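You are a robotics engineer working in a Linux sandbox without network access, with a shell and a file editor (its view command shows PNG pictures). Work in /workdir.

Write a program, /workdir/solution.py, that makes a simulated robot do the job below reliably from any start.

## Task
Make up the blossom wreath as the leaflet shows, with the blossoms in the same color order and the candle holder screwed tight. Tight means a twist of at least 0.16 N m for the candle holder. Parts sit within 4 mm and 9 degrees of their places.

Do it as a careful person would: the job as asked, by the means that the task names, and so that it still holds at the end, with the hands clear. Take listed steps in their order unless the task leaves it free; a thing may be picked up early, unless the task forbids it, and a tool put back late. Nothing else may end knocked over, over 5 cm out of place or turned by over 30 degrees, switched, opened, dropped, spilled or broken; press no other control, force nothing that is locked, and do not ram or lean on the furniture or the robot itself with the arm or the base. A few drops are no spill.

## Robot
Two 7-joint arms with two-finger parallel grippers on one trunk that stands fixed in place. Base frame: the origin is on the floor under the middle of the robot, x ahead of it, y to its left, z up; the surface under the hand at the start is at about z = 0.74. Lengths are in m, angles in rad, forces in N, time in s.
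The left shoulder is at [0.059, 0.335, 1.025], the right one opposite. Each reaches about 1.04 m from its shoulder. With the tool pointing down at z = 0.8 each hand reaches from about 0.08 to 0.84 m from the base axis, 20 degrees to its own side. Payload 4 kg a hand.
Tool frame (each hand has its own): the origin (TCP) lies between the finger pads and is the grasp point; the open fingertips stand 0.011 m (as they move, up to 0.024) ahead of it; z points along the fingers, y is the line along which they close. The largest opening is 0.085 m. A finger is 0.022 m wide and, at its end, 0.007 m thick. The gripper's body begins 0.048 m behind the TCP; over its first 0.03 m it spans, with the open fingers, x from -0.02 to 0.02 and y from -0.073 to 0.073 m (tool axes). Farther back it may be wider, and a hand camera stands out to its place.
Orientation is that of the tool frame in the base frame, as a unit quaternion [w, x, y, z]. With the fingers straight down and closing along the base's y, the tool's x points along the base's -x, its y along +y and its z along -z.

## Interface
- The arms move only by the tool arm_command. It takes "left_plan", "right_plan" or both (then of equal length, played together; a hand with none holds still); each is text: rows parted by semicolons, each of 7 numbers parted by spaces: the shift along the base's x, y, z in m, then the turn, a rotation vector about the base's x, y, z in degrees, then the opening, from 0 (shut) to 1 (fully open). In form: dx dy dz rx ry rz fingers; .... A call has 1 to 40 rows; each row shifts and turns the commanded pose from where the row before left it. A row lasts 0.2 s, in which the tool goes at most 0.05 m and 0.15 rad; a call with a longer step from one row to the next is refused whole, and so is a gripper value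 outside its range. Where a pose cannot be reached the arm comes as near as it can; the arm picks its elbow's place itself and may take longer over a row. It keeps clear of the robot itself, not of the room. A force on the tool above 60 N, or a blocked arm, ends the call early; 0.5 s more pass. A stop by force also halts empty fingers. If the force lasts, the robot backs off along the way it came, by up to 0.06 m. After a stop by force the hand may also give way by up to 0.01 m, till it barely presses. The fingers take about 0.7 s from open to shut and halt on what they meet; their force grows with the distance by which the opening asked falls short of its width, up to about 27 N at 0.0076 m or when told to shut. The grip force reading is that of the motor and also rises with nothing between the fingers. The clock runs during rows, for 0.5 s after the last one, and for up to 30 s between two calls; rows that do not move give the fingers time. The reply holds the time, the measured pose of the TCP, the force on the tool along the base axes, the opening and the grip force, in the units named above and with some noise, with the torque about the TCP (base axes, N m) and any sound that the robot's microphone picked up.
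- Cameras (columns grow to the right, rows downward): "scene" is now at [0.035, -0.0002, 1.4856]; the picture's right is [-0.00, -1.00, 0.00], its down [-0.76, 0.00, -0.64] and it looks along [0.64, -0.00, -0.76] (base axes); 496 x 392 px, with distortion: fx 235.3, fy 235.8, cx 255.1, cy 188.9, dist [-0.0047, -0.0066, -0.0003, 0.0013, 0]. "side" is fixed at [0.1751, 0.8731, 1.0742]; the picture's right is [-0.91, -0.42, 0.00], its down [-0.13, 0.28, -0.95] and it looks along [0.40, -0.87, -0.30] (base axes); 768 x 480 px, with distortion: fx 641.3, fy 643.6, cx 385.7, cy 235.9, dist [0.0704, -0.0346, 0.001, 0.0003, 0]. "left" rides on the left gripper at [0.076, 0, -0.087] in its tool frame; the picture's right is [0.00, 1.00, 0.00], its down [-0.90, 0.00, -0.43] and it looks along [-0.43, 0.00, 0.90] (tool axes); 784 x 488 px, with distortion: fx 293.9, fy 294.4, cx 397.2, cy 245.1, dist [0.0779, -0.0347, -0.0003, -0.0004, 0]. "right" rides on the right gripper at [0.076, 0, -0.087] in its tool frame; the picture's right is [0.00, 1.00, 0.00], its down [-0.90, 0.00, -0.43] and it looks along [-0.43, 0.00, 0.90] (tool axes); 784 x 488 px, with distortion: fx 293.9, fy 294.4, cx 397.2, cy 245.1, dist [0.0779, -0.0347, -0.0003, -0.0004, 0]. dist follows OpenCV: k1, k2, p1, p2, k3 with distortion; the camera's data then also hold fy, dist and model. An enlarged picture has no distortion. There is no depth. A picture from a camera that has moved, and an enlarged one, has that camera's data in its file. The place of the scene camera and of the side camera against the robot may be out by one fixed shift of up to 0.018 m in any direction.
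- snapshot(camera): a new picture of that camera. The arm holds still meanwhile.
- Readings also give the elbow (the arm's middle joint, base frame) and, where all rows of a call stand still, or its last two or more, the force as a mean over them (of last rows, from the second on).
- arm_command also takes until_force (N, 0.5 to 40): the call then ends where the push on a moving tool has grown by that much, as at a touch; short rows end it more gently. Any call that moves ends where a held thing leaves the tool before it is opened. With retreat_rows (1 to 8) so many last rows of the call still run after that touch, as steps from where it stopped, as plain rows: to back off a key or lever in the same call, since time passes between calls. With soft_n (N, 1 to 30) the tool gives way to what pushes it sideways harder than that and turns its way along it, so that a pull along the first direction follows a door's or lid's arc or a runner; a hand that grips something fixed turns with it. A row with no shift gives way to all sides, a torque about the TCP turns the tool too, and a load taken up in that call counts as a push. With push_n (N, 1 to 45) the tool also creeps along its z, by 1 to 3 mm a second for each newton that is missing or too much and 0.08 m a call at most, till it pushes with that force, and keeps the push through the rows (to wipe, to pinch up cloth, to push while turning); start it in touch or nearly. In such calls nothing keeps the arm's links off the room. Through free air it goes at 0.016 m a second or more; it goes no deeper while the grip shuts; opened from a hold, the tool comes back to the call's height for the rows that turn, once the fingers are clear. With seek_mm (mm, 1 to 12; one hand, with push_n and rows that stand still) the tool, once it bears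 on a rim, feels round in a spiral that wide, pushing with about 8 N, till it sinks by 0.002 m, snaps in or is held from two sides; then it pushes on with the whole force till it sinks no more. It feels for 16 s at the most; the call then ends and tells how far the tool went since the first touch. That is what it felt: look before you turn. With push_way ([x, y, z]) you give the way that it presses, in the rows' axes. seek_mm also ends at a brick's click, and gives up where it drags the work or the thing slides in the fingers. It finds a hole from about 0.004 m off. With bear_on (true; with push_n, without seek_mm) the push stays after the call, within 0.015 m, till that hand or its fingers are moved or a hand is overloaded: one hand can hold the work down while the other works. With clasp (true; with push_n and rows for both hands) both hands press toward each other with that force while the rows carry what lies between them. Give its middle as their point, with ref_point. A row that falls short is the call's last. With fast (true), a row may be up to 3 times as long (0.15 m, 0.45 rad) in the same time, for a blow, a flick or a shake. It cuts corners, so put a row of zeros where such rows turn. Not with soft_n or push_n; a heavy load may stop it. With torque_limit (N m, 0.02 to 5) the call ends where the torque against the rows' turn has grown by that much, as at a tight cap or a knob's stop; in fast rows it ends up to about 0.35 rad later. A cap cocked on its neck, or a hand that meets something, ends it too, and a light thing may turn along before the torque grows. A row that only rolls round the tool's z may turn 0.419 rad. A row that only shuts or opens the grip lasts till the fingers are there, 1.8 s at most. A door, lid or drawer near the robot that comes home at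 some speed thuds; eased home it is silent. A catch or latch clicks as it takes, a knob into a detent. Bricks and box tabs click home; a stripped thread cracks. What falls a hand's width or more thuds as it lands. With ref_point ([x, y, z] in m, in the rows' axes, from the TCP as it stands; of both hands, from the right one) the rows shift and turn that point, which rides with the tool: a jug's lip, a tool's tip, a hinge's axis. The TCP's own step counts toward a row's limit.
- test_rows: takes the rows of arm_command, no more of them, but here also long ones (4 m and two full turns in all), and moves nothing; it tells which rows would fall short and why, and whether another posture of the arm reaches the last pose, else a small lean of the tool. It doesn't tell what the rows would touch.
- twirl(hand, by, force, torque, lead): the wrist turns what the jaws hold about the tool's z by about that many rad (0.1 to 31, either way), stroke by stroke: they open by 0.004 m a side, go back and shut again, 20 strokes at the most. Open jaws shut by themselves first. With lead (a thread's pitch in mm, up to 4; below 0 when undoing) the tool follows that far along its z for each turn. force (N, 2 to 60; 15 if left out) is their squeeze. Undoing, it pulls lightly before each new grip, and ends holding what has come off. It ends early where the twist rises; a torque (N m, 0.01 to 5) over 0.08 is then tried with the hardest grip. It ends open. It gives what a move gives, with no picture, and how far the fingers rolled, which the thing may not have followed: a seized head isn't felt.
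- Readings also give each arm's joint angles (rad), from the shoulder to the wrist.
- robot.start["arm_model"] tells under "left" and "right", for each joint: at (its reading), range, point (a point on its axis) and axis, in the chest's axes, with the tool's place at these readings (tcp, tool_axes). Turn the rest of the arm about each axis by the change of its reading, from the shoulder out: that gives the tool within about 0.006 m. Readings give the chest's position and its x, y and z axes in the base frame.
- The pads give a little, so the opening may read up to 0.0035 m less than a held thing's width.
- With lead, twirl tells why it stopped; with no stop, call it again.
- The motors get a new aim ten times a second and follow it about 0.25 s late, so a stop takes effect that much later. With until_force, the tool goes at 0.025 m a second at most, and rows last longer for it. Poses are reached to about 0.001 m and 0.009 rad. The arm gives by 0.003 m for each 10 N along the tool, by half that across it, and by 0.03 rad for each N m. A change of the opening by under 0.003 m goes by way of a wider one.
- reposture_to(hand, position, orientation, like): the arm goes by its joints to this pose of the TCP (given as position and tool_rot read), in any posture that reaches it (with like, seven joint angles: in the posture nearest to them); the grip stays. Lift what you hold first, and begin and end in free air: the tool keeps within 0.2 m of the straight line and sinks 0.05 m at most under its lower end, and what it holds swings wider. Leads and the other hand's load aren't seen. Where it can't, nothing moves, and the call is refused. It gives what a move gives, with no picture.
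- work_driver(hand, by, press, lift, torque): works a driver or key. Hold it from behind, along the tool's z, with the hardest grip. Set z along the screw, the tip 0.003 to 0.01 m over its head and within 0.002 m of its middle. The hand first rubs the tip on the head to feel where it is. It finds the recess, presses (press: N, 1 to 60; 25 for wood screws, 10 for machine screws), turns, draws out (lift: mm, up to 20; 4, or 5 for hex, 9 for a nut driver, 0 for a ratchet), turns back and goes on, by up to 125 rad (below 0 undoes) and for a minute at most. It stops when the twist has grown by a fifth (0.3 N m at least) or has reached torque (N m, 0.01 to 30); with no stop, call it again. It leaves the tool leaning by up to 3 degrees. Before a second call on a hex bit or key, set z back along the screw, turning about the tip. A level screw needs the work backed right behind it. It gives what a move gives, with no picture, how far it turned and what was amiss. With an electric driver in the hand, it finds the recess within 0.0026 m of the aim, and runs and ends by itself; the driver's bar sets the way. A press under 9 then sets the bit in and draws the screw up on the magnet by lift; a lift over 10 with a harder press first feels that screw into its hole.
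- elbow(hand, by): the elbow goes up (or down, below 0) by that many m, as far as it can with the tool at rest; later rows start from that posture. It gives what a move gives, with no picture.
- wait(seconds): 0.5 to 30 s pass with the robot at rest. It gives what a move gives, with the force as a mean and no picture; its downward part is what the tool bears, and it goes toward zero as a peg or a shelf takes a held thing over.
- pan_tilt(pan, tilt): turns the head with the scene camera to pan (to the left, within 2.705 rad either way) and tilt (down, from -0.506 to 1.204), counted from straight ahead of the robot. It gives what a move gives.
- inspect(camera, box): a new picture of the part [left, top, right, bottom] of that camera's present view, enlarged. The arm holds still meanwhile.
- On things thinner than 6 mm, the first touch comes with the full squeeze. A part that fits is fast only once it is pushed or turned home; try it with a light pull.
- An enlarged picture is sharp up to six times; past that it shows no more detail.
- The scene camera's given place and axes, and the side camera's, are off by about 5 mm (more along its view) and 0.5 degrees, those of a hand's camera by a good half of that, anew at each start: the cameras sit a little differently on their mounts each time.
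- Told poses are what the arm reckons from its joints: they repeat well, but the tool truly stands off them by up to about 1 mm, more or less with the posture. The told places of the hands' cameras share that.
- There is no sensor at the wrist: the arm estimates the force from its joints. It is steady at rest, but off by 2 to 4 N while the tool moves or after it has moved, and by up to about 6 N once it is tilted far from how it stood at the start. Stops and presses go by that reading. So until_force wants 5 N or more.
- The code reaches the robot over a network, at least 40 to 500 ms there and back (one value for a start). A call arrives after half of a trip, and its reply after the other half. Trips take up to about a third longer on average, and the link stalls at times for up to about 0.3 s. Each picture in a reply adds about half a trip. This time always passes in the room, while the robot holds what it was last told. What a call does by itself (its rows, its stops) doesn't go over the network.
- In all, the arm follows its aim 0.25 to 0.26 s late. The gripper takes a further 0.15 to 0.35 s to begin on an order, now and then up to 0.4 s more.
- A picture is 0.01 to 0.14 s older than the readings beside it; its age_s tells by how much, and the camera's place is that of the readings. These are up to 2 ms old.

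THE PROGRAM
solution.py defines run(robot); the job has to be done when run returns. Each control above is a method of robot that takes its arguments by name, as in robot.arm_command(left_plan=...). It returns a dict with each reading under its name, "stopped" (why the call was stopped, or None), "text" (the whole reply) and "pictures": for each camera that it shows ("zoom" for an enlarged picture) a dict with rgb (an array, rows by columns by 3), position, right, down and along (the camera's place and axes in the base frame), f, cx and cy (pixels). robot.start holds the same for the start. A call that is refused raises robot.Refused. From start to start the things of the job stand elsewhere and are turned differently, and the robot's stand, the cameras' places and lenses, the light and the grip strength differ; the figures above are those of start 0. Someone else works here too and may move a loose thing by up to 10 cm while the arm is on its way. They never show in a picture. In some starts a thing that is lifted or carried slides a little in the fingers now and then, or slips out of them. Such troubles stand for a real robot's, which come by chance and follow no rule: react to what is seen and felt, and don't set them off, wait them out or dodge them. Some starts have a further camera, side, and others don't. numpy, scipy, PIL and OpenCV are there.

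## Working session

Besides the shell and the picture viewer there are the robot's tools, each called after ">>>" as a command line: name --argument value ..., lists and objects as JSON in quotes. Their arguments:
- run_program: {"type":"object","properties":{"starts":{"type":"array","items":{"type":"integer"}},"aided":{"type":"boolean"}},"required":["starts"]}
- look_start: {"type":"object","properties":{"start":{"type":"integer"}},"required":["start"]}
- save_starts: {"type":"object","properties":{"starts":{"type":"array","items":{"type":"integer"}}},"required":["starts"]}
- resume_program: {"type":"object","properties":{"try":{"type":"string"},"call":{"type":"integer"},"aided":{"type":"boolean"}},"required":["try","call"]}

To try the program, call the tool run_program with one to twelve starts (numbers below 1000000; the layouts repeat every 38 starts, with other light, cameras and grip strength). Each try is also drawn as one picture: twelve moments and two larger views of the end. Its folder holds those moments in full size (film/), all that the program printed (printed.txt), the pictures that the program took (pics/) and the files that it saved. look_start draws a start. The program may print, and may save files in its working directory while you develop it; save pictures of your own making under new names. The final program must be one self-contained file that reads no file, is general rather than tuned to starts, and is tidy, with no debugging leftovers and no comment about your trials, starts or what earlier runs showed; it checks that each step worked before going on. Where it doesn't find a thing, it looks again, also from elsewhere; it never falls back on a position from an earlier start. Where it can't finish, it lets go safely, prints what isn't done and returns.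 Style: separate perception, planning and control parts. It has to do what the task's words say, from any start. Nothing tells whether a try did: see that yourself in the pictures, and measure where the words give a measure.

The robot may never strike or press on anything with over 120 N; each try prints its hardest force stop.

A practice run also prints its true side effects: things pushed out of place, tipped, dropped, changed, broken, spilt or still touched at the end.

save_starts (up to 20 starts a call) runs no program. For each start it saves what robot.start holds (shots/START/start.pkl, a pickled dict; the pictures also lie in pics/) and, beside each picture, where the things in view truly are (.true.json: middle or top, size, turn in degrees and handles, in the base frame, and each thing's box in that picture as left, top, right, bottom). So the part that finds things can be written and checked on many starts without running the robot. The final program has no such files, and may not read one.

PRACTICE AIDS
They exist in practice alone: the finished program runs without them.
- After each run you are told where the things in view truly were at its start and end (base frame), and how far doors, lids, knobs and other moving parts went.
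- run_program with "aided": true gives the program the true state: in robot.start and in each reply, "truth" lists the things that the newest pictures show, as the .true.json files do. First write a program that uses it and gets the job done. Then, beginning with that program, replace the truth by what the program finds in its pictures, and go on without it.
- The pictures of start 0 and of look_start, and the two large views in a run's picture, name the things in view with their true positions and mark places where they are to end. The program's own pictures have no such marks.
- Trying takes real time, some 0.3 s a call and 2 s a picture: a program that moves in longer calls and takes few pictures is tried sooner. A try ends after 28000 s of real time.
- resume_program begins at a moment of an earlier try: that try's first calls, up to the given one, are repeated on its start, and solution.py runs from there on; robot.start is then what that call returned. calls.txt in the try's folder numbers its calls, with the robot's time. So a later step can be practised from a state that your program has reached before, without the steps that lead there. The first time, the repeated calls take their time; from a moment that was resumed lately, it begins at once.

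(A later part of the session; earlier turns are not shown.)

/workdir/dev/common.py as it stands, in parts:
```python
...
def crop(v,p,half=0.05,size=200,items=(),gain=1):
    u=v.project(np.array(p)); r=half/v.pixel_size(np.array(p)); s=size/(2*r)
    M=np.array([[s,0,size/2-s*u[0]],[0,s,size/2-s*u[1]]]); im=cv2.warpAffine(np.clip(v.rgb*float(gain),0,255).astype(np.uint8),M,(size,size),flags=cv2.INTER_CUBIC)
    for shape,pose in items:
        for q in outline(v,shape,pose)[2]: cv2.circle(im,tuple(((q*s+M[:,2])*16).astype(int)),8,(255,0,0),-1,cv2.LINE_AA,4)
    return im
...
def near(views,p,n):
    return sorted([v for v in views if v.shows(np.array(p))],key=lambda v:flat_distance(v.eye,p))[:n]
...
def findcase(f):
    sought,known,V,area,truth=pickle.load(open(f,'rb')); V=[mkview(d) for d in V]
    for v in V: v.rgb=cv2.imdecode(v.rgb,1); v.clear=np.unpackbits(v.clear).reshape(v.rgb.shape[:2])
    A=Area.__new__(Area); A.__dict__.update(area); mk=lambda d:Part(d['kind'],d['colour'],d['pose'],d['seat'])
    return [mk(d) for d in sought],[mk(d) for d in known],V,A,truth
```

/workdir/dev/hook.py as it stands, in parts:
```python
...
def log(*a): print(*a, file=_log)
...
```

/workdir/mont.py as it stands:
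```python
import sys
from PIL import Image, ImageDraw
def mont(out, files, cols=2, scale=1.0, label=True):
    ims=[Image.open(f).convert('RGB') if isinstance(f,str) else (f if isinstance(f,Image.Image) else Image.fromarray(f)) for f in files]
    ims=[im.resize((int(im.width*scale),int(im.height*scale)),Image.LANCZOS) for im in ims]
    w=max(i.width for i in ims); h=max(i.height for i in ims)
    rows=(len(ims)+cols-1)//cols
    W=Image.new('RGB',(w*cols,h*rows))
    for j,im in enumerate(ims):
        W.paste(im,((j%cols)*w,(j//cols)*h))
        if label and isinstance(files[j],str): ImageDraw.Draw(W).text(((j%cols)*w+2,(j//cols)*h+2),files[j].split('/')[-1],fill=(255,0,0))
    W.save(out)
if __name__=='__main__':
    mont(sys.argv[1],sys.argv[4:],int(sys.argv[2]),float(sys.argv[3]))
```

```bash
cd /workdir && cat src/70_hand.py src/80_job.py
```

```text
# =============================================================================
# Control: one hand's work at the table
# =============================================================================

# The camera's side, its lean and its distance for the views that calibrate it.
CALIBRATION_VIEWS = ((170, 14, 0.30), (140, 38, 0.31), (80, -12, 0.28), (-10, 14, 0.26))
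# Ahead and outward from the base: the places over which a hand looks at its half of the table.
SURVEYS = (((0.07, 0), (-0.07, 0), (-0.07, 0.19), (0.07, 0.19), (0.07, 0.38), (-0.07, 0.38)),
           ((0.13, -0.04), (0, 0.08), (-0.11, 0.1), (-0.09, 0.28), (0.14, 0.14), (0.14, 0.32), (0, 0.42)))
TOUCH = 9


class Hand:
    """held is the part between the fingers, girth its width there and grip the tool's pose on it.

    source is the tool's pose when it was taken.
    """

    def __init__(self, arm, table):
        self.arm, self.table, self.parked = arm, table, False
        self.held = self.girth = self.grip = self.source = None

    def planner(self, part=None):
        return Planner(self.table, self.arm.chain, self.arm.joints, self.arm.side, part)

    # ----- moving

    def aloft(self, outward):
        """A pose high over the table, that far to this hand's side of the base."""
        side, middle = self.arm.side, self.table.middle
        return make_pose([0.40, middle[1] + side * outward, middle[2] + 0.3], pointing_down(-side * 90 * DEG))

    def bulk(self):
        """Points of the hand and of what it holds, in the tool frame."""
        load = [apply(inverse(self.grip), shape_cloud(self.held.kind))] if self.held else []
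        return np.concatenate([*hand_cloud(round(max(self.arm.opening, self.arm.width) / MM)), *load])

    def route(self, joints, start, end):
        pace, gap = (0.03, 0.025) if self.held else (0.045, 0.02)
        return plan_route(self.arm.chain, joints, start, end, self.table.heights(but=self.held), self.bulk(),
                          self.table.strip(self.arm.side), pace, gap)

    def travel(self, target, rest=2):
        """Goes over whatever is in the way, by way of a new posture if that serves much better."""
        arm, strip, self.parked = self.arm, self.table.strip(self.arm.side), False
        path, cost = self.route(arm.joints, arm.aim, target)
        if cost > min(arm.chain.postures(target, strip)[1][0], 5) + 2:
            hubs = [spun(self.aloft(0.2), angle * DEG) for angle in range(0, 360, 60)]
            options = [(self.route(joints, pose, target)[1] + 0.3 * strain, pose, joints)
                       for pose, joints, strain in zip(hubs, *arm.chain.postures(hubs, strip))]
            onward, hub, joints = min(options, key=lambda option: option[0])
            way = min((self.route(arm.joints, arm.aim, pose) for pose in hubs), key=lambda route: route[1])[0]
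            if onward + 1 < cost and way is not None:
                arm.glide(way)
                arm.reposture(hub, joints)
                path, cost = self.route(arm.joints, arm.aim, target)
        if cost > BARRED / 2:
            raise Trouble(f"the {arm.name} hand can't get there")
        arm.glide(path, rest)

    def park(self):
        if not self.parked:
            self.travel(self.aloft(0.42), rest=0)
            self.parked = True

    def rise(self, height):
        self.arm.glide(straight(self.arm.aim, shifted(self.arm.aim, height * UP), 8 * MM), rest=0)

    # ----- looking

    def view_from(self, eye, target, yaw, points):
        """A view of the points from eye, or from as near to it as the arm gets with ease."""
        arm = self.arm
        poses = [viewpoint(place, target, yaw, arm.mount) for place in np.linspace(eye, self.aloft(0.2)[:3, 3], 12)]
        strain = arm.chain.postures(poses, self.table.strip(arm.side))[1]
        self.travel(poses[np.argmin(np.maximum(strain, 3) + np.arange(12))])
        return arm.look(points)

    def calibrate(self):
        """Finds how the camera sits on the hand, how it sees colours, and where the base is.

        Tells the height at which this camera sees the base.
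        """
        arm, base = self.arm, self.table.base
        middle = base[:3, 3].copy()
        tools, views, bases = [], [], []
        for side, lean, distance in CALIBRATION_VIEWS:
            yaw = -arm.side * side * DEG
            eye = middle + distance * (heading(yaw) * np.sin(lean * DEG) + UP * np.cos(lean * DEG))
            views.append(self.view_from(eye, middle, yaw, middle + arc(0.15, 0, 16)[0]))
            base = fit_bare_base(views[-1], base).pose
            tools.append(arm.pose)
            bases.append(base)
        arm.mount, base = calibrate(tools, views, bases, arm.mount)
        arm.balance += np.median(views[0].hues(base[:3, 3] + arc(0.07, 0, 100)[0]), 0)
        self.table.base, self.table.middle = levelled(base), base[:3, 3] - BASE_THICKNESS * UP
        return base[2, 3]

    def survey(self, places):
        """Views of this hand's half of the table."""
        side, views = self.arm.side, []
        for ahead, outward in places:
            below = self.table.middle + [ahead, side * outward, BASE_THICKNESS]
            target = below + [0, side * 0.077, 0]
            ends = target + np.outer([-0.27 - ahead, 0.27 - ahead], heading(0))
            views.append(self.view_from(below + 0.31 * UP, target, -side * 90 * DEG, ends))
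        return views

    def views_round(self, place, radius):
        """Views from three sides of what lies within a radius of a place."""
        side, middle = self.arm.side, self.table.middle
        target = np.r_[place[:2], middle[2] + 0.02]
        above = middle + np.clip(target - middle, (-0.06, -0.36, 0.3), (0.06, 0.36, 0.3))
        for offset in ((0.07, -0.06), (-0.07, -0.06), (0, 0.04)):
            yield self.view_from(above + np.r_[offset, 0] * [1, side, 0], target, -side * 90 * DEG,
                                 target + arc(radius, 0, 12)[0])

    def look_at(self, points, *parts):
        """A close view with the picks masked out that could be mistaken for those parts, or hide them."""
        others = [other for other in self.table.seated("leaf", "blossom", "candle") if other not in parts]
        return self.arm.look(points).without(hull for other in others for hull in other.hulls)

    def examine(self, part):
        """Takes the exact pose of a part under the hand."""
        pose = sight_lying(part, self.look_at(part.box(0.02), part))
        if pose is None:
            self.table.lose(part)
            raise Trouble(f"the {part} is not where it should be")
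        part.pose = pose

    def find_base_again(self):
        table = self.table
        for view in self.views_round(table.base[:3, 3], 0.22):
            if self.held:
                self.held.pose = self.arm.pose @ inverse(self.grip)
            base = sight_moved(table.built(), table.base, view.without(self.held.hulls if self.held else ()))
            if base is not None:
                return table.move_base(base)
        raise Trouble("the base is not to be seen")

    # ----- handling

    def grips(self):
        """Whether something of the part's width is between the pads."""
        return abs(self.arm.opening - self.girth + 1.5 * MM) < min(4.5 * MM, self.girth / 2)

    def take(self, part, grip, girth):
        arm, expected = self.arm, part.pose
        self.girth, arm.width = girth, girth + PLAY
        self.travel(backed_off(expected @ grip, 0.075))
        self.examine(part)
        if part.kind != "quarter":
            grip = spun(np.eye(4), roll_between(part.pose, expected)) @ grip
        tool = part.pose @ grip
        if flat_distance(part.pose[:3, 3], expected[:3, 3]) > 8 * MM:
            raise Trouble(f"the {part} has moved")
        arm.settle(backed_off(tool, 0.05 if part.kind in ("candle", "glass") else 0.03))
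        arm.slide(tool, 4 * MM, until_force=TOUCH)
        short = (tool - arm.aim)[:3, 3] @ tool[:3, 2]
        if short < 2.5 * MM:
            arm.set_width(girth - 12 * MM, rest=2)
        if not self.grips():
            self.let_go()
            self.table.lose(part)
            raise Trouble(f"the fingers did not get round the {part}")
        self.held, self.grip, self.source = part, backed_off(grip, short), arm.aim
        way = part.pose[:3, 2] if tilt_of(part.pose) < 20 * DEG else UP
        arm.glide(straight(arm.aim, shifted(arm.aim, 0.022 * way), 6 * MM), rest=0)

    def let_go(self):
        self.arm.set_width(self.girth + PLAY, rest=2)
        self.held = None
        self.arm.slide(backed_off(self.arm.aim, 0.075), 0.015, rest=2)

    def set_down(self, tool):
        """Sets the held part down on the table, with the tool about in that pose."""
        self.travel(shifted(tool, 0.035 * UP))
        self.arm.slide(shifted(tool, -2 * MM * UP), 2.5 * MM, until_force=6)
        self.held.pose = self.arm.pose @ inverse(self.grip)
        self.table.lose(self.held)
        self.let_go()

    def lookout(self, step, tool):
        """The pose, over and beside tool, from which the camera best sees a seat past the held part."""
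        arm, table = self.arm, self.table
        seat = (table.base @ step.seat)[:3, 3]
        marks = apply(table.base, table.host(step).contours(step.seat[:3, 3] + UP)[0])
        marks = marks[flat_distance(marks, seat) < 0.036] + arc(6 * MM, 0, 6)[0][:, None]
        over = shifted(tool, (HANDLING[step.kind].depth + 0.035) * UP)
        poses = [shifted(over, distance * heading(angle * DEG))
                 for distance, angle in grid((0.03, 0.045, 0.06, 0.075), np.arange(0, 360, 20))]
        planner, bulk = self.planner(self.held), self.bulk()
        for pose in poses:
            way = np.linspace(over, pose, 5)
            pose[2, 3] += max(0, 0.015 - planner.heights.clearance(way, bulk, 12 * MM).min())
        costs = 0.2 * np.minimum(planner.costs(poses, arm.opening), 10)
        for k, pose in enumerate(poses):
            held = [apply(pose @ inverse(self.grip), hull) for hull in self.held.shape.hulls]
            view = arm.view(arm.whole, pose).without(held)
            costs[k] += (angle_between(view.eye - seat, UP) + 4 * np.linalg.norm(pose - over)
                         - 3 * view.shows(marks).mean())
        return poses[costs.argmin()]

    def line_up(self, step):
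        """Looks at the held part over its seat, and gives the tool's pose with the part seated."""
        arm, table, part = self.arm, self.table, self.held
        tool = self.planner(part).placing(shifted(step.seat, 2 * MM * UP), self.grip)
        if tool is None:
            self.set_down(self.source)
            raise Trouble(f"the {part} can't be seated as it is held")
        seat = table.base @ step.seat
        self.travel(self.lookout(step, tool))
        if not self.grips():
            raise Trouble(f"the {part} has slipped from the fingers")
        part.pose = arm.pose @ inverse(self.grip)
        held = sight_held(part, arm.pose, self.look_at(part.box(0.015), part))
        if held is not None:
            part.pose, self.grip = held, inverse(held) @ arm.pose
        view = self.look_at(apply(seat, arc(0.04 if step.kind in ("dish", "holder") else 0.06, 0.015, 8)[0]), part)
        base = sight_fixed(table.host(step), table.base, view.without(part.hulls), seat[:3, 3])
        if base is None:
            self.find_base_again()
            raise Trouble(f"the seat of the {part} was not where it should be")
        table.move_base(base)
        seat = base @ step.seat
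        return spun(seat, (step.kind != "quarter") * roll_between(seat, part.pose)) @ self.grip

    def put(self, step, aside):
        """Lowers the held part onto its seat, or that much aside of it, lets go and looks at it."""
        arm, part, depth = self.arm, self.held, HANDLING[step.kind].depth
        tool = shifted(self.line_up(step), aside + (part.kind == "holder") * THREAD_LENGTH * UP)
        over = shifted(tool, (arm.aim - tool)[2, 3] * UP)
        arm.glide(straight(arm.aim, over, 0.025) + straight(over, shifted(tool, (depth + 0.02) * UP), 0.015))
        arm.settle(shifted(tool, (depth + 3 * MM) * UP))
        arm.slide(shifted(tool, -5 * MM * UP), 2.5 * MM, until_force=TOUCH)
        part.pose = arm.pose @ inverse(self.grip)
        if arm.pose[2, 3] - tool[2, 3] > 3 * MM and self.grips():
            self.rise(tool[2, 3] + depth + 0.01 - arm.pose[2, 3])
            raise Trouble(f"the {part} did not go in")
        part.pose = shifted(tool, -aside) @ inverse(self.grip)
        self.let_go()
        self.examine(part)

    def recover(self):
        """After a trouble: notices a part that is no longer between the fingers."""
        part = self.held
        if part:
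            self.arm.run([], rest=4)
            part.pose = self.arm.pose @ inverse(self.grip)
            if not self.grips():
                self.table.lose(part, self.source[:3, 3])
                self.let_go()

    def hold_base_down(self):
        """Presses on the ring with the shut fingers, where there is room for it."""
        arm, tool = self.arm, self.planner().holding_down()
        if tool is not None:
            arm.width = 0.0
            self.travel(tool)
            arm.slide(shifted(tool, -0.015 * UP), 2.5 * MM, until_force=TOUCH)
            arm.slide(shifted(arm.aim, -4 * MM * UP), 2 * MM)

    def come_onto(self, holder, seat):
        """Brings the open, upright fingers round the holder on its stud."""
        arm, tool = self.arm, self.planner(holder).placing(shifted(seat, MM * UP), hand_on("holder", 0))
        if tool is None:
            raise Trouble("the holder is out of reach")
        self.girth = HANDLING["holder"].width
        arm.width = self.girth + PLAY
        self.travel(backed_off(tool, 0.04))
        if arm.slide(tool, 4 * MM, until_force=TOUCH):
            self.rise(0.05)
            raise Trouble("the fingers did not get round the holder")

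    def screw_home(self):
        """Turns the holder till it has twice withstood the torque. Tells how far it went."""
        total, was_tight = 0.0, False
        for _ in range(6):
            rolled, tight = self.arm.twirl(2.0 if was_tight else 31.0, TIGHT)
            if tight and was_tight and rolled < 0.3:
                return total
            total, was_tight = total + rolled, tight
        raise Trouble("the holder does not come tight")
# =============================================================================
# Control: the whole job
# =============================================================================

TRIES = 9


class Job:
    def __init__(self, robot):
        self.link = Link(robot)
        pictures = [picture for camera, picture in robot.start["pictures"].items() if camera != "side"]
        self.table = Table(find_base([View(picture, told_pose(picture)) for picture in pictures], 0.76).pose)
        self.hands = [Hand(Arm(self.link, name), self.table) for name in ("left", "right")]
        self.steps, self.surveys = [], 1

    def undone(self):
        return [step for step in self.steps if not any(part.seat is step.seat for part in self.table.parts)]

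    def hand_for(self, place):
        return self.hands[int(place[1] < self.table.middle[1])]

    def alone(self, hand):
        """Gets the other hand out of this one's way."""
        for other in self.hands:
            if other is not hand:
                other.park()
        return hand

    def study_table(self):
        """Calibrates the cameras, reads the leaflet, and finds the parts and what else is in the way."""
        table, views, levels = self.table, [], []
        for hand in self.hands:
            levels.append(self.alone(hand).calibrate())
            views += hand.survey(SURVEYS[0])
        table.base[2, 3] = np.mean(levels)
        for hand, level in zip(self.hands, levels):
            hand.arm.mount[2, 3] += level - table.base[2, 3]
        self.alone(None)
        picture = self.link.call("snapshot", camera="scene")["pictures"]["scene"]
        scene = View(picture, told_pose(picture))
        table.leaflet = find_leaflet(scene, views[:4] + views[6:10], table.base).pose
        picture = self.link.enlarge("scene", scene, apply(table.leaflet, LEAFLET_CORNERS))
        self.steps = steps_of_leaflet(read_eyelet_colours(View(picture, told_pose(picture)), table.leaflet))
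        area = table.area(table.middle, (0.3, 0.56))
        find_parts(table.parts, [], views, area)
        table.terrain = map_terrain(views, area, table.base, table.known())
        self.settle_doubts()
        self.search_table()

    def search_table(self):
        """Looks over the whole table for the parts that are missing."""
        table = self.table
        if table.missing():
            places = SURVEYS[self.surveys % len(SURVEYS)]
            views = [view for hand in self.hands for view in self.alone(hand).survey(places)]
            find_parts(table.missing(), table.known(), views, table.area(table.middle, (0.32, 0.6)))
            self.surveys += 1
            self.settle_doubts()

    def search_round(self, part, places, radius):
        """Looks anew for a part within a radius of some places."""
        table = self.table
        views = [view for place in places for view in self.alone(self.hand_for(place)).views_round(place, radius)]
        part.pose = None
        find_parts([part], table.known(), views, table.area(np.mean(places, 0), np.ptp(places, axis=0)[:2] / 2 + radius))

    def settle_doubts(self):
        """Takes a closer look at each part that was not plain to see."""
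        for part in self.table.known():
            if part.doubtful:
                self.search_round(part, [part.middle], 0.12 if part.kind in ("quarter", "glass") else 0.07)
                part.doubtful = False

    def search_lost(self):
        """Looks for lost parts along the way on which they were lost, and then everywhere."""
        while self.table.lost:
            part, (start, end) = self.table.lost.popitem()
            self.search_round(part, np.linspace(start, end, round(flat_distance(start, end) / 0.14) + 1), 0.18)
            self.settle_doubts()
            if part.pose is None:
                self.search_table()

    def handiest(self, step):
        """The best part for a step, with a hand and a grip for it; the grip is None if there is none."""
        table = self.table
        if not table.loose(step):
            self.search_table()
        if not table.loose(step):
            raise Trouble(f"no {step} is to be seen")
        options = [(part, hand, *hand.planner(part).grip(part.pose, step.seat))
                   for part in table.loose(step) for hand in self.hands
                   if hand.arm.side * (part.middle - table.middle)[1] > -0.1]
        return min(options, key=lambda option: option[3] + 0.5 * (option[1] is not self.hand_for(option[0].middle)))[:3]

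    def fetch(self, step):
        """Takes a part for a step, and gives the hand that holds it."""
        for round_ in range(4):
            part, hand, grip = self.handiest(step)
            if grip is not None:
                self.alone(hand).take(part, grip, HANDLING[part.kind].width)
                return hand
            move = hand.planner(part).laying_anew(step.seat) if round_ else None
            if move is None:
                self.table.lose(part)
            else:
                self.alone(hand).take(part, *move[:2])
                hand.set_down(move[2])
            self.search_lost()
        raise Trouble(f"the {step} can't be gripped as it lies")

    def screw_on(self, holder, seat):
        """One hand keeps the base from turning while the other screws the holder tight."""
        worker, helper = sorted(self.hands, key=lambda hand: hand.parked)
        worker.come_onto(holder, seat)
        try:
            helper.hold_base_down()
            turned = worker.screw_home()
        finally:
            helper.rise(0.03)
            helper.park()
            worker.let_go()
        worker.examine(holder)
        proud = (inverse(self.table.base @ seat) @ holder.pose)[2, 3]
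        if min(proud, THREAD_LENGTH - turned / (2 * np.pi) * PITCH) > THREAD_LENGTH / 2:
            worker.come_onto(holder, seat)
            worker.arm.twirl(-turned - np.pi, 2 * TIGHT)
            worker.let_go()
            raise Trouble("the holder jammed on its thread")

    def attempt(self, step, aside):
        table = self.table

        def sitting():
            return [part for part in table.loose(step) if table.sits(part, step.seat)]

        holding = [hand for hand in self.hands if hand.held]
        if not holding:
            self.search_lost()
        if holding or not sitting():
            (holding[0] if holding else self.fetch(step)).put(step, aside)
        if not sitting():
            raise Trouble(f"the {step} does not sit right")
        part = sitting()[0]
        if step.kind == "holder":
            self.screw_on(part, step.seat)
        part.seat = step.seat

    def do(self, step):
        """Does a step. Later tries feel for the seat a little to one side."""
        for count in range(TRIES):
            try:
                return self.attempt(step, (count > 2) * 0.8 * MM * heading(2.4 * count))
            except Trouble as trouble:
                print(f"{step}: {trouble}")
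                for hand in self.hands:
                    hand.recover()
        raise Trouble(f"the {step} could not be put in its place")

    def clear_hands(self):
        for hand in self.hands:
            try:
                if hand.held:
                    hand.set_down(hand.source)
                hand.park()
            except Trouble as trouble:
                print(f"The {hand.arm.name} hand is not clear: {trouble}")


def run(robot):
    job = Job(robot)
    try:
        job.study_table()
        for step in job.steps:
            job.do(step)
    except Trouble as trouble:
        print(f"Stopped: {trouble}")
    job.clear_hands()
    undone = ", ".join(map(str, job.undone())) if job.steps else "the whole wreath"
    print(f"Not done: {undone}" if undone else "The wreath is made up.")
```

```bash
cd /workdir && cat dev/hook.py dev/common.py dev/edit.py; ls dev runs | head -120
```

```text
# ---------------- development hook ----------------
import os as _os, pickle as _pk, re as _re, time as _time
np.set_printoptions(suppress=True, linewidth=200)
_S = int(_re.search(r'start(\d+)', _os.getcwd()).group(1)) if 'start' in _os.getcwd() else -1
_log = open('log.txt', 'w', buffering=1); _n = [0]
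def log(*a): print(*a, file=_log)
_call = Link.call
def _logged(self, tool, **k):
    _n[0] += 1
    r = _call(self, tool, **k)
    h = k.get('hand') or ('left' if 'left_plan' in k else 'right' if 'right_plan' in k else None)
    if h and 'clock' in r:
        opt = {a: b for a, b in k.items() if 'plan' not in a and a not in ('hand', 'like', 'orientation', 'position')}
        extra = [l for l in r['text'].split('\n') if not _re.match(r'(left_|right_|clock|chest|head|left joints|right joints)', l) and l.strip()]
        log(f"#{_n[0]} t{r['clock']:.1f} {h[0]} {tool if tool != 'arm_command' else k[h + '_plan'].count(';') + 1} {opt or ''} p{(np.array(r[h + '_position']) * 1000).round(1)} F{np.round(r[h + '_contact_force'], 1)} o{r[h + '_opening'] * 1000:.1f} g{r[h + '_gripper_force']:.0f}", ' | '.join(extra).replace(': the force on the tool changed by as much as was asked','').replace('; the commanded pose now lies on the row\'s line, as far along as the tool got','')[:400])
        _pk.dump((_n[0], tool, k, h, {a: r[a] for a in r if a.startswith(h)}), _moves); _moves.flush()
    if tool == 'inspect' and r.get('truth'): _truth[:] = r['truth']
    return r
_truth = []; _moves = open("moves.bin", "wb")
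Link.call = _logged
def _draw(view, items, name):
    im = view.rgb.copy(); im[view.clear == 0] = im[view.clear == 0] * 0.7
    for k, (shape, pose) in enumerate(items):
        for u in outline(view, shape, pose)[2]: cv2.circle(im, tuple((u * 16).astype(int)), 12, (255, 0, 0) if k == 0 else (0, 0, 255), -1, cv2.LINE_AA, 4)
    cv2.imwrite(f'{_n[0]:04d}_{name}.jpg', im[..., ::-1], [cv2.IMWRITE_JPEG_QUALITY, 88])
_fits = []
_best_of = best_of
def best_of(fits):
    f = _best_of(fits); _fits.append(f); return f
def _wrap(name, get):
    f = globals()[name]
    def g(*a):
        shape, pose, view, label = get(*a); t = _time.process_time(); _fits.clear(); r = f(*a)
        fit = _fits[-1]
        log(f"   {name} #{_n[0]} {label} sup {fit.support:.2f} d{(step_between(pose, fit.pose) / [MM, MM, MM, DEG, DEG, DEG]).round(1)} tilt {tilt_of(fit.pose) / DEG:.1f} at {(fit.pose[:3, 3] / MM).round(1)} {'NONE' if r is None else ''} {_time.process_time() - t:.1f}s")
        key = {'dish': 'collar', 'holder': 'socket', 'glass': 'chimney', '': 'base'}.get(label.split(' ')[-1], label.split(' ')[-1])
        T = sorted([x for x in _truth if key in x['name'] or (key == 'chimney' and 'glass' in x['name'])], key=lambda x: np.linalg.norm(np.array(x['centre']) - fit.pose[:3, 3]))
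        if T: log(f"      true {(np.array(T[0]['centre'][:2]) / MM).round()} foot {T[0]['foot_top_z'][0] / MM:.0f} tilt {T[0]['tilt']} yaw {T[0]['yaw']}")
        _draw(view, [(shape, fit.pose)], name[6:])
        v = copy(view); v.smoothed = {}; v.rgb = None; v.clear = np.packbits(v.clear)
        _pk.dump((label, pose, fit.pose, v.__dict__, [x for x in a if isinstance(x, np.ndarray)]), open(f'{_n[0]:04d}_{name[6:]}.pkl', 'wb'))
        return r
    globals()[name] = g
_wrap('sight_lying', lambda p, v: (p.shape, p.pose, v, str(p)))
_wrap('sight_held', lambda p, t, v: (p.shape, p.pose, v, str(p)))
_wrap('sight_fixed', lambda s, p, v, n: (s, p, v, ''))
_study = Job.study_table
def _cached(self):
    f = f'/workdir/data/state{_S}.pkl'; T = self.table
    if CACHE and _os.path.exists(f):
        T.base, T.middle, T.leaflet, T.terrain, poses, steps, arms = _pk.load(open(f, 'rb'))
        for p, q in zip(T.parts, poses): p.pose = q
        self.steps = [Step(*s) for s in steps]
        for h, a in zip(self.hands, arms): h.arm.mount, h.arm.balance = a
    else:
        _study(self)
        _pk.dump((T.base, T.middle, T.leaflet, T.terrain, [p.pose for p in T.parts], [(s.kind, s.colour, s.seat) for s in self.steps], [(h.arm.mount, h.arm.balance) for h in self.hands]), open('state.pkl', 'wb'))
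    for p in T.parts: log(p, None if p.pose is None else ((p.pose[:3, 3] / MM).round(1), round(tilt_of(p.pose) / DEG)))
    self.steps = KEEP(self.steps)
Job.study_table = _cached
CACHE = True
KEEP = lambda steps: steps
_init = Job.__init__
def _resumable(self, robot):
    if 'left' not in robot.start.get('pictures', {}):
        s = _pk.load(open(f'/workdir/shots/{_S}/start.pkl', 'rb')); robot.start['pictures'] = s['pictures']; robot.start['arm_model'] = s['arm_model']
    _init(self, robot)
Job.__init__ = _resumable
_find_parts = find_parts
def find_parts(sought, known, views, area):
    t = _time.process_time(); _conf.clear(); r = _find_parts(sought, known, views, area)
    log(f"   find #{_n[0]} {len(views)} views {_time.process_time() - t:.0f}s", [(str(p), None if p.pose is None else (round(tilt_of(p.pose) / DEG), (p.middle / MM).round().tolist(), round(max(f.support for f in _conf if f.pose is p.pose), 2))) for p in sought if len(sought) < 5 or p.doubtful or p.pose is None])
    V = []
    for v in views: v = copy(v); v.smoothed = {}; v.rgb = cv2.imencode('.png', v.rgb)[1]; v.clear = np.packbits(v.clear); V.append(v.__dict__)
    _pk.dump(([p.__dict__ for p in sought], [p.__dict__ for p in known], V, area.__dict__, list(_truth)), open(f'{_n[0]:04d}_find.pkl', 'wb'))
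    return r
_conf = []; _confirm = confirm
def confirm(*a): _conf.append(_confirm(*a)); return _conf[-1]
_line_up = Hand.line_up; _dropped = []; _rng = np.random.default_rng(int(_time.time()))
def _dropping(self, step):
    if step not in _dropped and DROP(step):
        _dropped.append(step); arm = self.arm; tool = self.planner(self.held).placing(shifted(step.seat, 2 * MM * UP), self.grip)
        path = None if tool is None else self.route(arm.joints, arm.aim, self.lookout(step, tool))[0]
        if path:
            k = _rng.integers(len(path)); arm.run(path[:k]); arm.width = self.girth + 8 * MM; arm.run(path[k:k + 9], rest=2); arm.set_width(self.girth - 12 * MM, 2); raise Trouble('test drop')
    _dropped.append(step); return _line_up(self, step)
Hand.line_up = _dropping
DROP = lambda step: False
_print = print
def print(*a, **k):
    if 'file' not in k: _print('>>>', *a, file=_log)
    if 'test drop' not in str(a) or 'file' in k: _print(*a, **k)
import os; os.environ["OMP_NUM_THREADS"]=os.environ["OPENBLAS_NUM_THREADS"]="1"
import sys,glob,pickle,json,time
sys.path.insert(0,'/workdir')
for _f in sorted(glob.glob('/workdir/src/*.py')): exec(compile(open(_f).read(),_f,'exec'))
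from mont import mont
np.set_printoptions(precision=4,suppress=True,linewidth=200)
def told(p):
    U,_,Vt=np.linalg.svd(np.c_[p['right'],p['down'],p['along']]); return make_pose(p['position'],U@Vt)
def draw(view,items,scale=1,gain=1):
    im=cv2.resize(np.clip(view.rgb*float(gain),0,255).astype(np.uint8),None,fx=scale,fy=scale,interpolation=cv2.INTER_AREA if scale<1 else cv2.INTER_CUBIC)
    for k,(shape,pose) in enumerate(items):
        for u in outline(view,shape,pose)[2]: cv2.circle(im,tuple((((u+.5)*scale-.5)*16).astype(int)),12,(255,0,0),-1,cv2.LINE_AA,4)
    return im
def mkview(d):
    v=View.__new__(View); v.__dict__.update(d); v.smoothed={}; return v
def load(i):
    d=pickle.load(open(f'/workdir/data/s{i}.pkl','rb'))
    for k in ('left_cal','right_cal','left_survey','right_survey'): d[k]=[mkview(x) for x in d[k]]
    for k in ('scene','leaflet'): d[k]=mkview(d[k])
    return d
def crop(v,p,half=0.05,size=200,items=(),gain=1):
    u=v.project(np.array(p)); r=half/v.pixel_size(np.array(p)); s=size/(2*r)
    M=np.array([[s,0,size/2-s*u[0]],[0,s,size/2-s*u[1]]]); im=cv2.warpAffine(np.clip(v.rgb*float(gain),0,255).astype(np.uint8),M,(size,size),flags=cv2.INTER_CUBIC)
    for shape,pose in items:
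        for q in outline(v,shape,pose)[2]: cv2.circle(im,tuple(((q*s+M[:,2])*16).astype(int)),8,(255,0,0),-1,cv2.LINE_AA,4)
    return im
def label(im,t):
    cv2.putText(im,str(t),(2,12),0,0.42,(0,0,0),3); cv2.putText(im,str(t),(2,12),0,0.42,(255,255,255),1); return im
def near(views,p,n):
    return sorted([v for v in views if v.shows(np.array(p))],key=lambda v:flat_distance(v.eye,p))[:n]
def loadb(i):
    d=load(i); c=d['left_base'][:3,3]
    for s in ('left','right'):
        for v in d[s+'_cal']+d[s+'_survey']: v.balance=0.
        b=np.median(d[s+'_cal'][0].hues(c+arc(0.07,0,100)[0]),0)
        for v in d[s+'_cal']+d[s+'_survey']: v.balance=b
    return d
cv2.setNumThreads(1)
def shot(run,n,name='*'):
    f=sorted(glob.glob(f'/workdir/runs/{run}/{int(n):04d}_{name}.pkl'))[0]; lab,pose,fit,d,extra=pickle.load(open(f,'rb')); v=mkview(d)
    calls=[l.split() for l in open(f'/workdir/runs/{run}/calls.txt')]; k=sum(1 for c in calls if c[0].isdigit() and int(c[0])<=int(n) and 'inspect' in c)
    g=sorted(glob.glob(f'/workdir/runs/{run}/pics/*_zoom.png'),key=lambda s:int(s.split('/')[-1].split('_')[0]))
    v.rgb=np.ascontiguousarray(cv2.imread(g[k-1])[...,::-1]); v.clear=np.unpackbits(v.clear).reshape(v.rgb.shape[:2])
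    return lab,pose,fit,v,extra
def moves(run):
    f=open(f'/workdir/runs/{run}/moves.bin','rb'); out=[]
    try:
        while True: out.append(pickle.load(f))
    except EOFError: return out
def mpose(m):
    h,r=m[3],m[4]; return make_pose(r[h+'_position'],Rotation.from_quat(np.roll(r[h+'_tool_rot'],-1)).as_matrix())
def mpath(ms,n):
    k=[m[0] for m in ms].index(n); m=ms[k]; prev=[x for x in ms[:k] if x[3]==m[3]][-1]; P=[mpose(prev)]
    for row in m[2][m[3]+'_plan'].split(';'): P.append(nudged(P[-1],np.array(row.split(),float)[:6]*[1,1,1,DEG,DEG,DEG]))
    return P,prev,m
def state(run):
    base,middle,leaflet,terrain,poses,steps,arms=pickle.load(open(f'/workdir/runs/{run}/state.pkl','rb')); T=Table(base); T.middle,T.leaflet,T.terrain=middle,leaflet,terrain
    for p,q in zip(T.parts,poses): p.pose=q
    class R: pass
    r=R(); r.start=pickle.load(open(f'/workdir/shots/{int(run.split("start")[1])%38}/start.pkl','rb')); link=Link(r); A=[Arm(link,n) for n in('left','right')]
    for a,x in zip(A,arms): a.mount,a.balance=x
    return T,[Step(*s) for s in steps],A
def findcase(f):
    sought,known,V,area,truth=pickle.load(open(f,'rb')); V=[mkview(d) for d in V]
    for v in V: v.rgb=cv2.imdecode(v.rgb,1); v.clear=np.unpackbits(v.clear).reshape(v.rgb.shape[:2])
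    A=Area.__new__(Area); A.__dict__.update(area); mk=lambda d:Part(d['kind'],d['colour'],d['pose'],d['seat'])
    return [mk(d) for d in sought],[mk(d) for d in known],V,A,truth
def sub(f,a,b):
    f='/workdir/src/'+[x for x in __import__('os').listdir('/workdir/src') if x.startswith(f)][0] if len(f)==2 else f
    s=open(f).read(); assert s.count(a)==1,(f,a,s.count(a)); open(f,'w').write(s.replace(a,b))
dev:
cal0.py
calR.pkl
collect.py
common.py
edit.py
exp.py
exp2.py
exp_pin.py
fake.py
find_test.py
geo1.py
geo2.py
geo3.py
held_test.py
hook.py
leaf_ba.py
lib0.py
pickgeo.pkl
pics.py
retries.py
rim_test.py
show.py
show2.py
showfind.py
t.py
t2.py
t3.py
tip_test.py

runs:
002_start0
003_start0
004_start0
005_start0
006_start0
007_start0
007_start1
007_start2
008_start10
008_start11
008_start3
008_start4
008_start5
008_start6
008_start7
008_start8
008_start9
009_start12
009_start13
009_start14
009_start15
009_start16
009_start17
009_start18
009_start19
010_start4
011_start4
012_start4
013_start4
014_start4
015_start4
016_start4
017_start4
018_start4
019_start4
019_start6
020_start4
021_start0
021_start1
021_start2
021_start3
021_start4
021_start5
022_start4
023_start0
024_start0
024_start2
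024_start3
025_start10
025_start13
025_start14
025_start3
025_start8
026_start10
026_start3
```

```bash
cd /workdir && cat dev/find_test.py dev/showfind.py; ls runs/*/*_find.pkl; grep -h "find #" runs/026_*/log.txt | cut -c1-200
```

```text
exec(open('dev/common.py').read())
from multiprocessing import Pool
KIT=[('quarter','green',4),('dish','brass',1),('holder','brass',1),('candle','white',1),('glass','clear',1),('blossom','yellow',2),('blossom','pink',2),('blossom','purple',2),('blossom','white',2),('leaf','green',4)]
def job(i):
    d=loadb(i); c=d['left_base'][:3,3]; V=d['left_survey']+d['right_survey']; A=Area(c,(0.3,0.56),c[2]-BASE_THICKNESS,pickle.load(open('data/leaflet.pkl','rb'))[i]); s=f'{i}'; t0=time.time()
    P=[Part(k,col) for k,col,n in KIT for _ in range(n)]; find_parts(P,[],V,A); last=None; H=[]
    for p in P:
        if (p.kind,p.colour)!=last: s+='|'+(p.colour if p.kind=='blossom' else p.kind)[:2]; last=(p.kind,p.colour)
        if p.pose is None: s+=' MISS'; continue
        vs=nearest_views(V,p.middle); su=edge_support([match_edges(v,p.shape,p.pose,0.0005) for v in vs],p.pose); t=tilt_of(p.pose)/DEG
        s+=f' {su*100:.0f}'+(f'/{t:.0f}' if t>5 else '')
        if p.kind=='blossom': H+=[(p.colour,*np.median(v.hues(apply(p.pose,p.shape.skin)),0)) for v in vs[:2]]
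    return s+f' {time.time()-t0:.0f}s',[(p.kind,p.colour,p.pose) for p in P],H
I=[int(a) for a in sys.argv[1:]] or range(20)
R=Pool(2).map(job,I,1); print('\n'.join(r[0] for r in R))
if len(I)==20: pickle.dump(dict(zip(I,[r[1] for r in R])),open('data/found.pkl','wb'))
for c in BLOSSOM_COLOURS: h=np.array([x[1:] for r in R for x in r[2] if x[0]==c]); print(c,h.min(0),h.max(0))
exec(open('/workdir/dev/common.py').read())
ims=[]
for a in sys.argv[1:]:
    run,ns,*at=a.split(':')
    for n in ns.split(','):
        S,K,V,A,tr=findcase(f'runs/{run}/{int(n):04d}_find.pkl'); p=S[0]; c=np.array(eval(at[0])) if at else p.middle
        for v in near(V,c,3 if at else 1): ims.append(label(crop(v,c,{'glass':0.09,'quarter':0.13,'candle':0.07}.get(p.kind,0.05),400 if at else 400,[(p.shape,p.pose)] if p.pose is not None else [],1.3),f'{run} {n}'))
mont('v/a.png',ims,3)
runs/026_start10/0031_find.pkl
runs/026_start10/0070_find.pkl
runs/026_start10/0123_find.pkl
runs/026_start10/0154_find.pkl
runs/026_start10/0195_find.pkl
runs/026_start10/0225_find.pkl
runs/026_start10/0251_find.pkl
runs/026_start10/0281_find.pkl
runs/026_start10/0307_find.pkl
runs/026_start10/0337_find.pkl
runs/026_start10/0363_find.pkl
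runs/026_start10/0393_find.pkl
runs/026_start10/0419_find.pkl
runs/026_start3/0031_find.pkl
runs/026_start3/0060_find.pkl
runs/026_start3/0067_find.pkl
runs/026_start3/0112_find.pkl
runs/026_start3/0153_find.pkl
runs/026_start3/0200_find.pkl
runs/026_start3/0221_find.pkl
runs/026_start3/0227_find.pkl
runs/026_start3/0252_find.pkl
runs/026_start3/0293_find.pkl
runs/026_start3/0354_find.pkl
runs/026_start3/0380_find.pkl
runs/026_start3/0427_find.pkl
runs/026_start3/0433_find.pkl
runs/026_start3/0463_find.pkl
runs/026_start3/0502_find.pkl
runs/026_start3/0543_find.pkl
runs/026_start3/0573_find.pkl
runs/026_start3/0599_find.pkl
runs/026_start3/0629_find.pkl
runs/026_start3/0655_find.pkl
runs/026_start3/0685_find.pkl
runs/026_start3/0711_find.pkl
runs/026_start3/0741_find.pkl
runs/026_start3/0767_find.pkl
   find #31 9 views 2s [('green quarter', (9, [411.0, 275.0, 775.0], np.float64(0.85)))]
   find #70 6 views 2s [('green quarter', (10, [503.0, 151.0, 791.0], np.float64(0.8)))]
   find #123 12 views 14s [('green quarter', None)]
   find #154 14 views 14s [('green quarter', None)]
   find #195 12 views 13s [('green quarter', None)]
   find #225 14 views 15s [('green quarter', None)]
   find #251 12 views 12s [('green quarter', None)]
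   find #281 14 views 17s [('green quarter', None)]
   find #307 12 views 19s [('green quarter', None)]
   find #337 14 views 17s [('green quarter', None)]
   find #363 12 views 14s [('green quarter', None)]
   find #393 14 views 15s [('green quarter', None)]
   find #419 12 views 20s [('green quarter', None)]
   find #31 9 views 12s [('green quarter', None)]
   find #60 14 views 10s [('green quarter', (9, [415.0, 218.0, 776.0], np.float64(0.64)))]
   find #67 3 views 11s [('green quarter', (9, [415.0, 218.0, 774.0], np.float64(0.6)))]
   find #112 9 views 2s [('green quarter', (1, [410.0, 94.0, 782.0], np.float64(0.86)))]
   find #153 6 views 2s [('green quarter', (0, [339.0, 221.0, 765.0], np.float64(0.66)))]
   find #200 9 views 1s [('green quarter', (12, [303.0, 286.0, 785.0], np.float64(0.83)))]
   find #221 3 views 7s [('brass dish', (13, [229.0, 89.0, 751.0], np.float64(0.51)))]
   find #227 3 views 4s [('brass dish', (14, [230.0, 89.0, 753.0], np.float64(0.6)))]
   find #252 6 views 2s [('brass dish', (8, [223.0, 89.0, 751.0], np.float64(0.53)))]
   find #293 6 views 1s [('brass holder', (0, [297.0, 161.0, 773.0], np.float64(0.67)))]
   find #354 9 views 7s [('green leaf', None)]
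   find #380 12 views 4s [('green leaf', None)]
   find #427 9 views 19s [('green leaf', (36, [345.0, -1.0, 781.0], np.float64(0.55)))]
   find #433 3 views 7s [('green leaf', None)]
   find #463 14 views 5s [('green leaf', (36, [344.0, -1.0, 778.0], np.float64(0.71))), ('green leaf', None)]
   find #502 6 views 1s [('green leaf', (21, [284.0, -248.0, 768.0], np.float64(0.7)))]
   find #543 12 views 10s [('green leaf', None)]
   find #573 14 views 5s [('green leaf', None)]
   find #599 12 views 4s [('green leaf', None)]
   find #629 14 views 6s [('green leaf', None)]
   find #655 12 views 5s [('green leaf', None)]
   find #685 14 views 5s [('green leaf', None)]
   find #711 12 views 4s [('green leaf', None)]
   find #741 14 views 5s [('green leaf', None)]
   find #767 12 views 4s [('green leaf', None)]
```

```bash
cd /workdir && cat > dev/t.py <<'E'
exec(open('/workdir/dev/common.py').read())
ims=[]
for f,c in (('026_start3/0354',(0.516,-0.108,0.768)),('026_start3/0433',(0.346,0.001,0.777)),('026_start10/0123',(0.383,0.252,0.769))):
    S,K,V,A,tr=findcase(f'runs/{f}_find.pkl')
    for v in near(V,c,2):
        im=crop(v,c,0.08,330,(),1.3); ims.append(im)
        l=np.log(cv2.GaussianBlur(v.rgb,(0,0),1.0).astype(np.float32)+5); h=l[...,::2]-l[...,1:2]-v.balance
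        w=copy(v); w.rgb=cv2.applyColorMap(np.uint8(np.clip((h[...,0]+0.8)/0.8,0,1)*255),cv2.COLORMAP_JET)[...,::-1]; ims.append(crop(w,c,0.08,330))
mont('v/a.png',ims,4)
E
python dev/t.py
```

```text
(no output)
```

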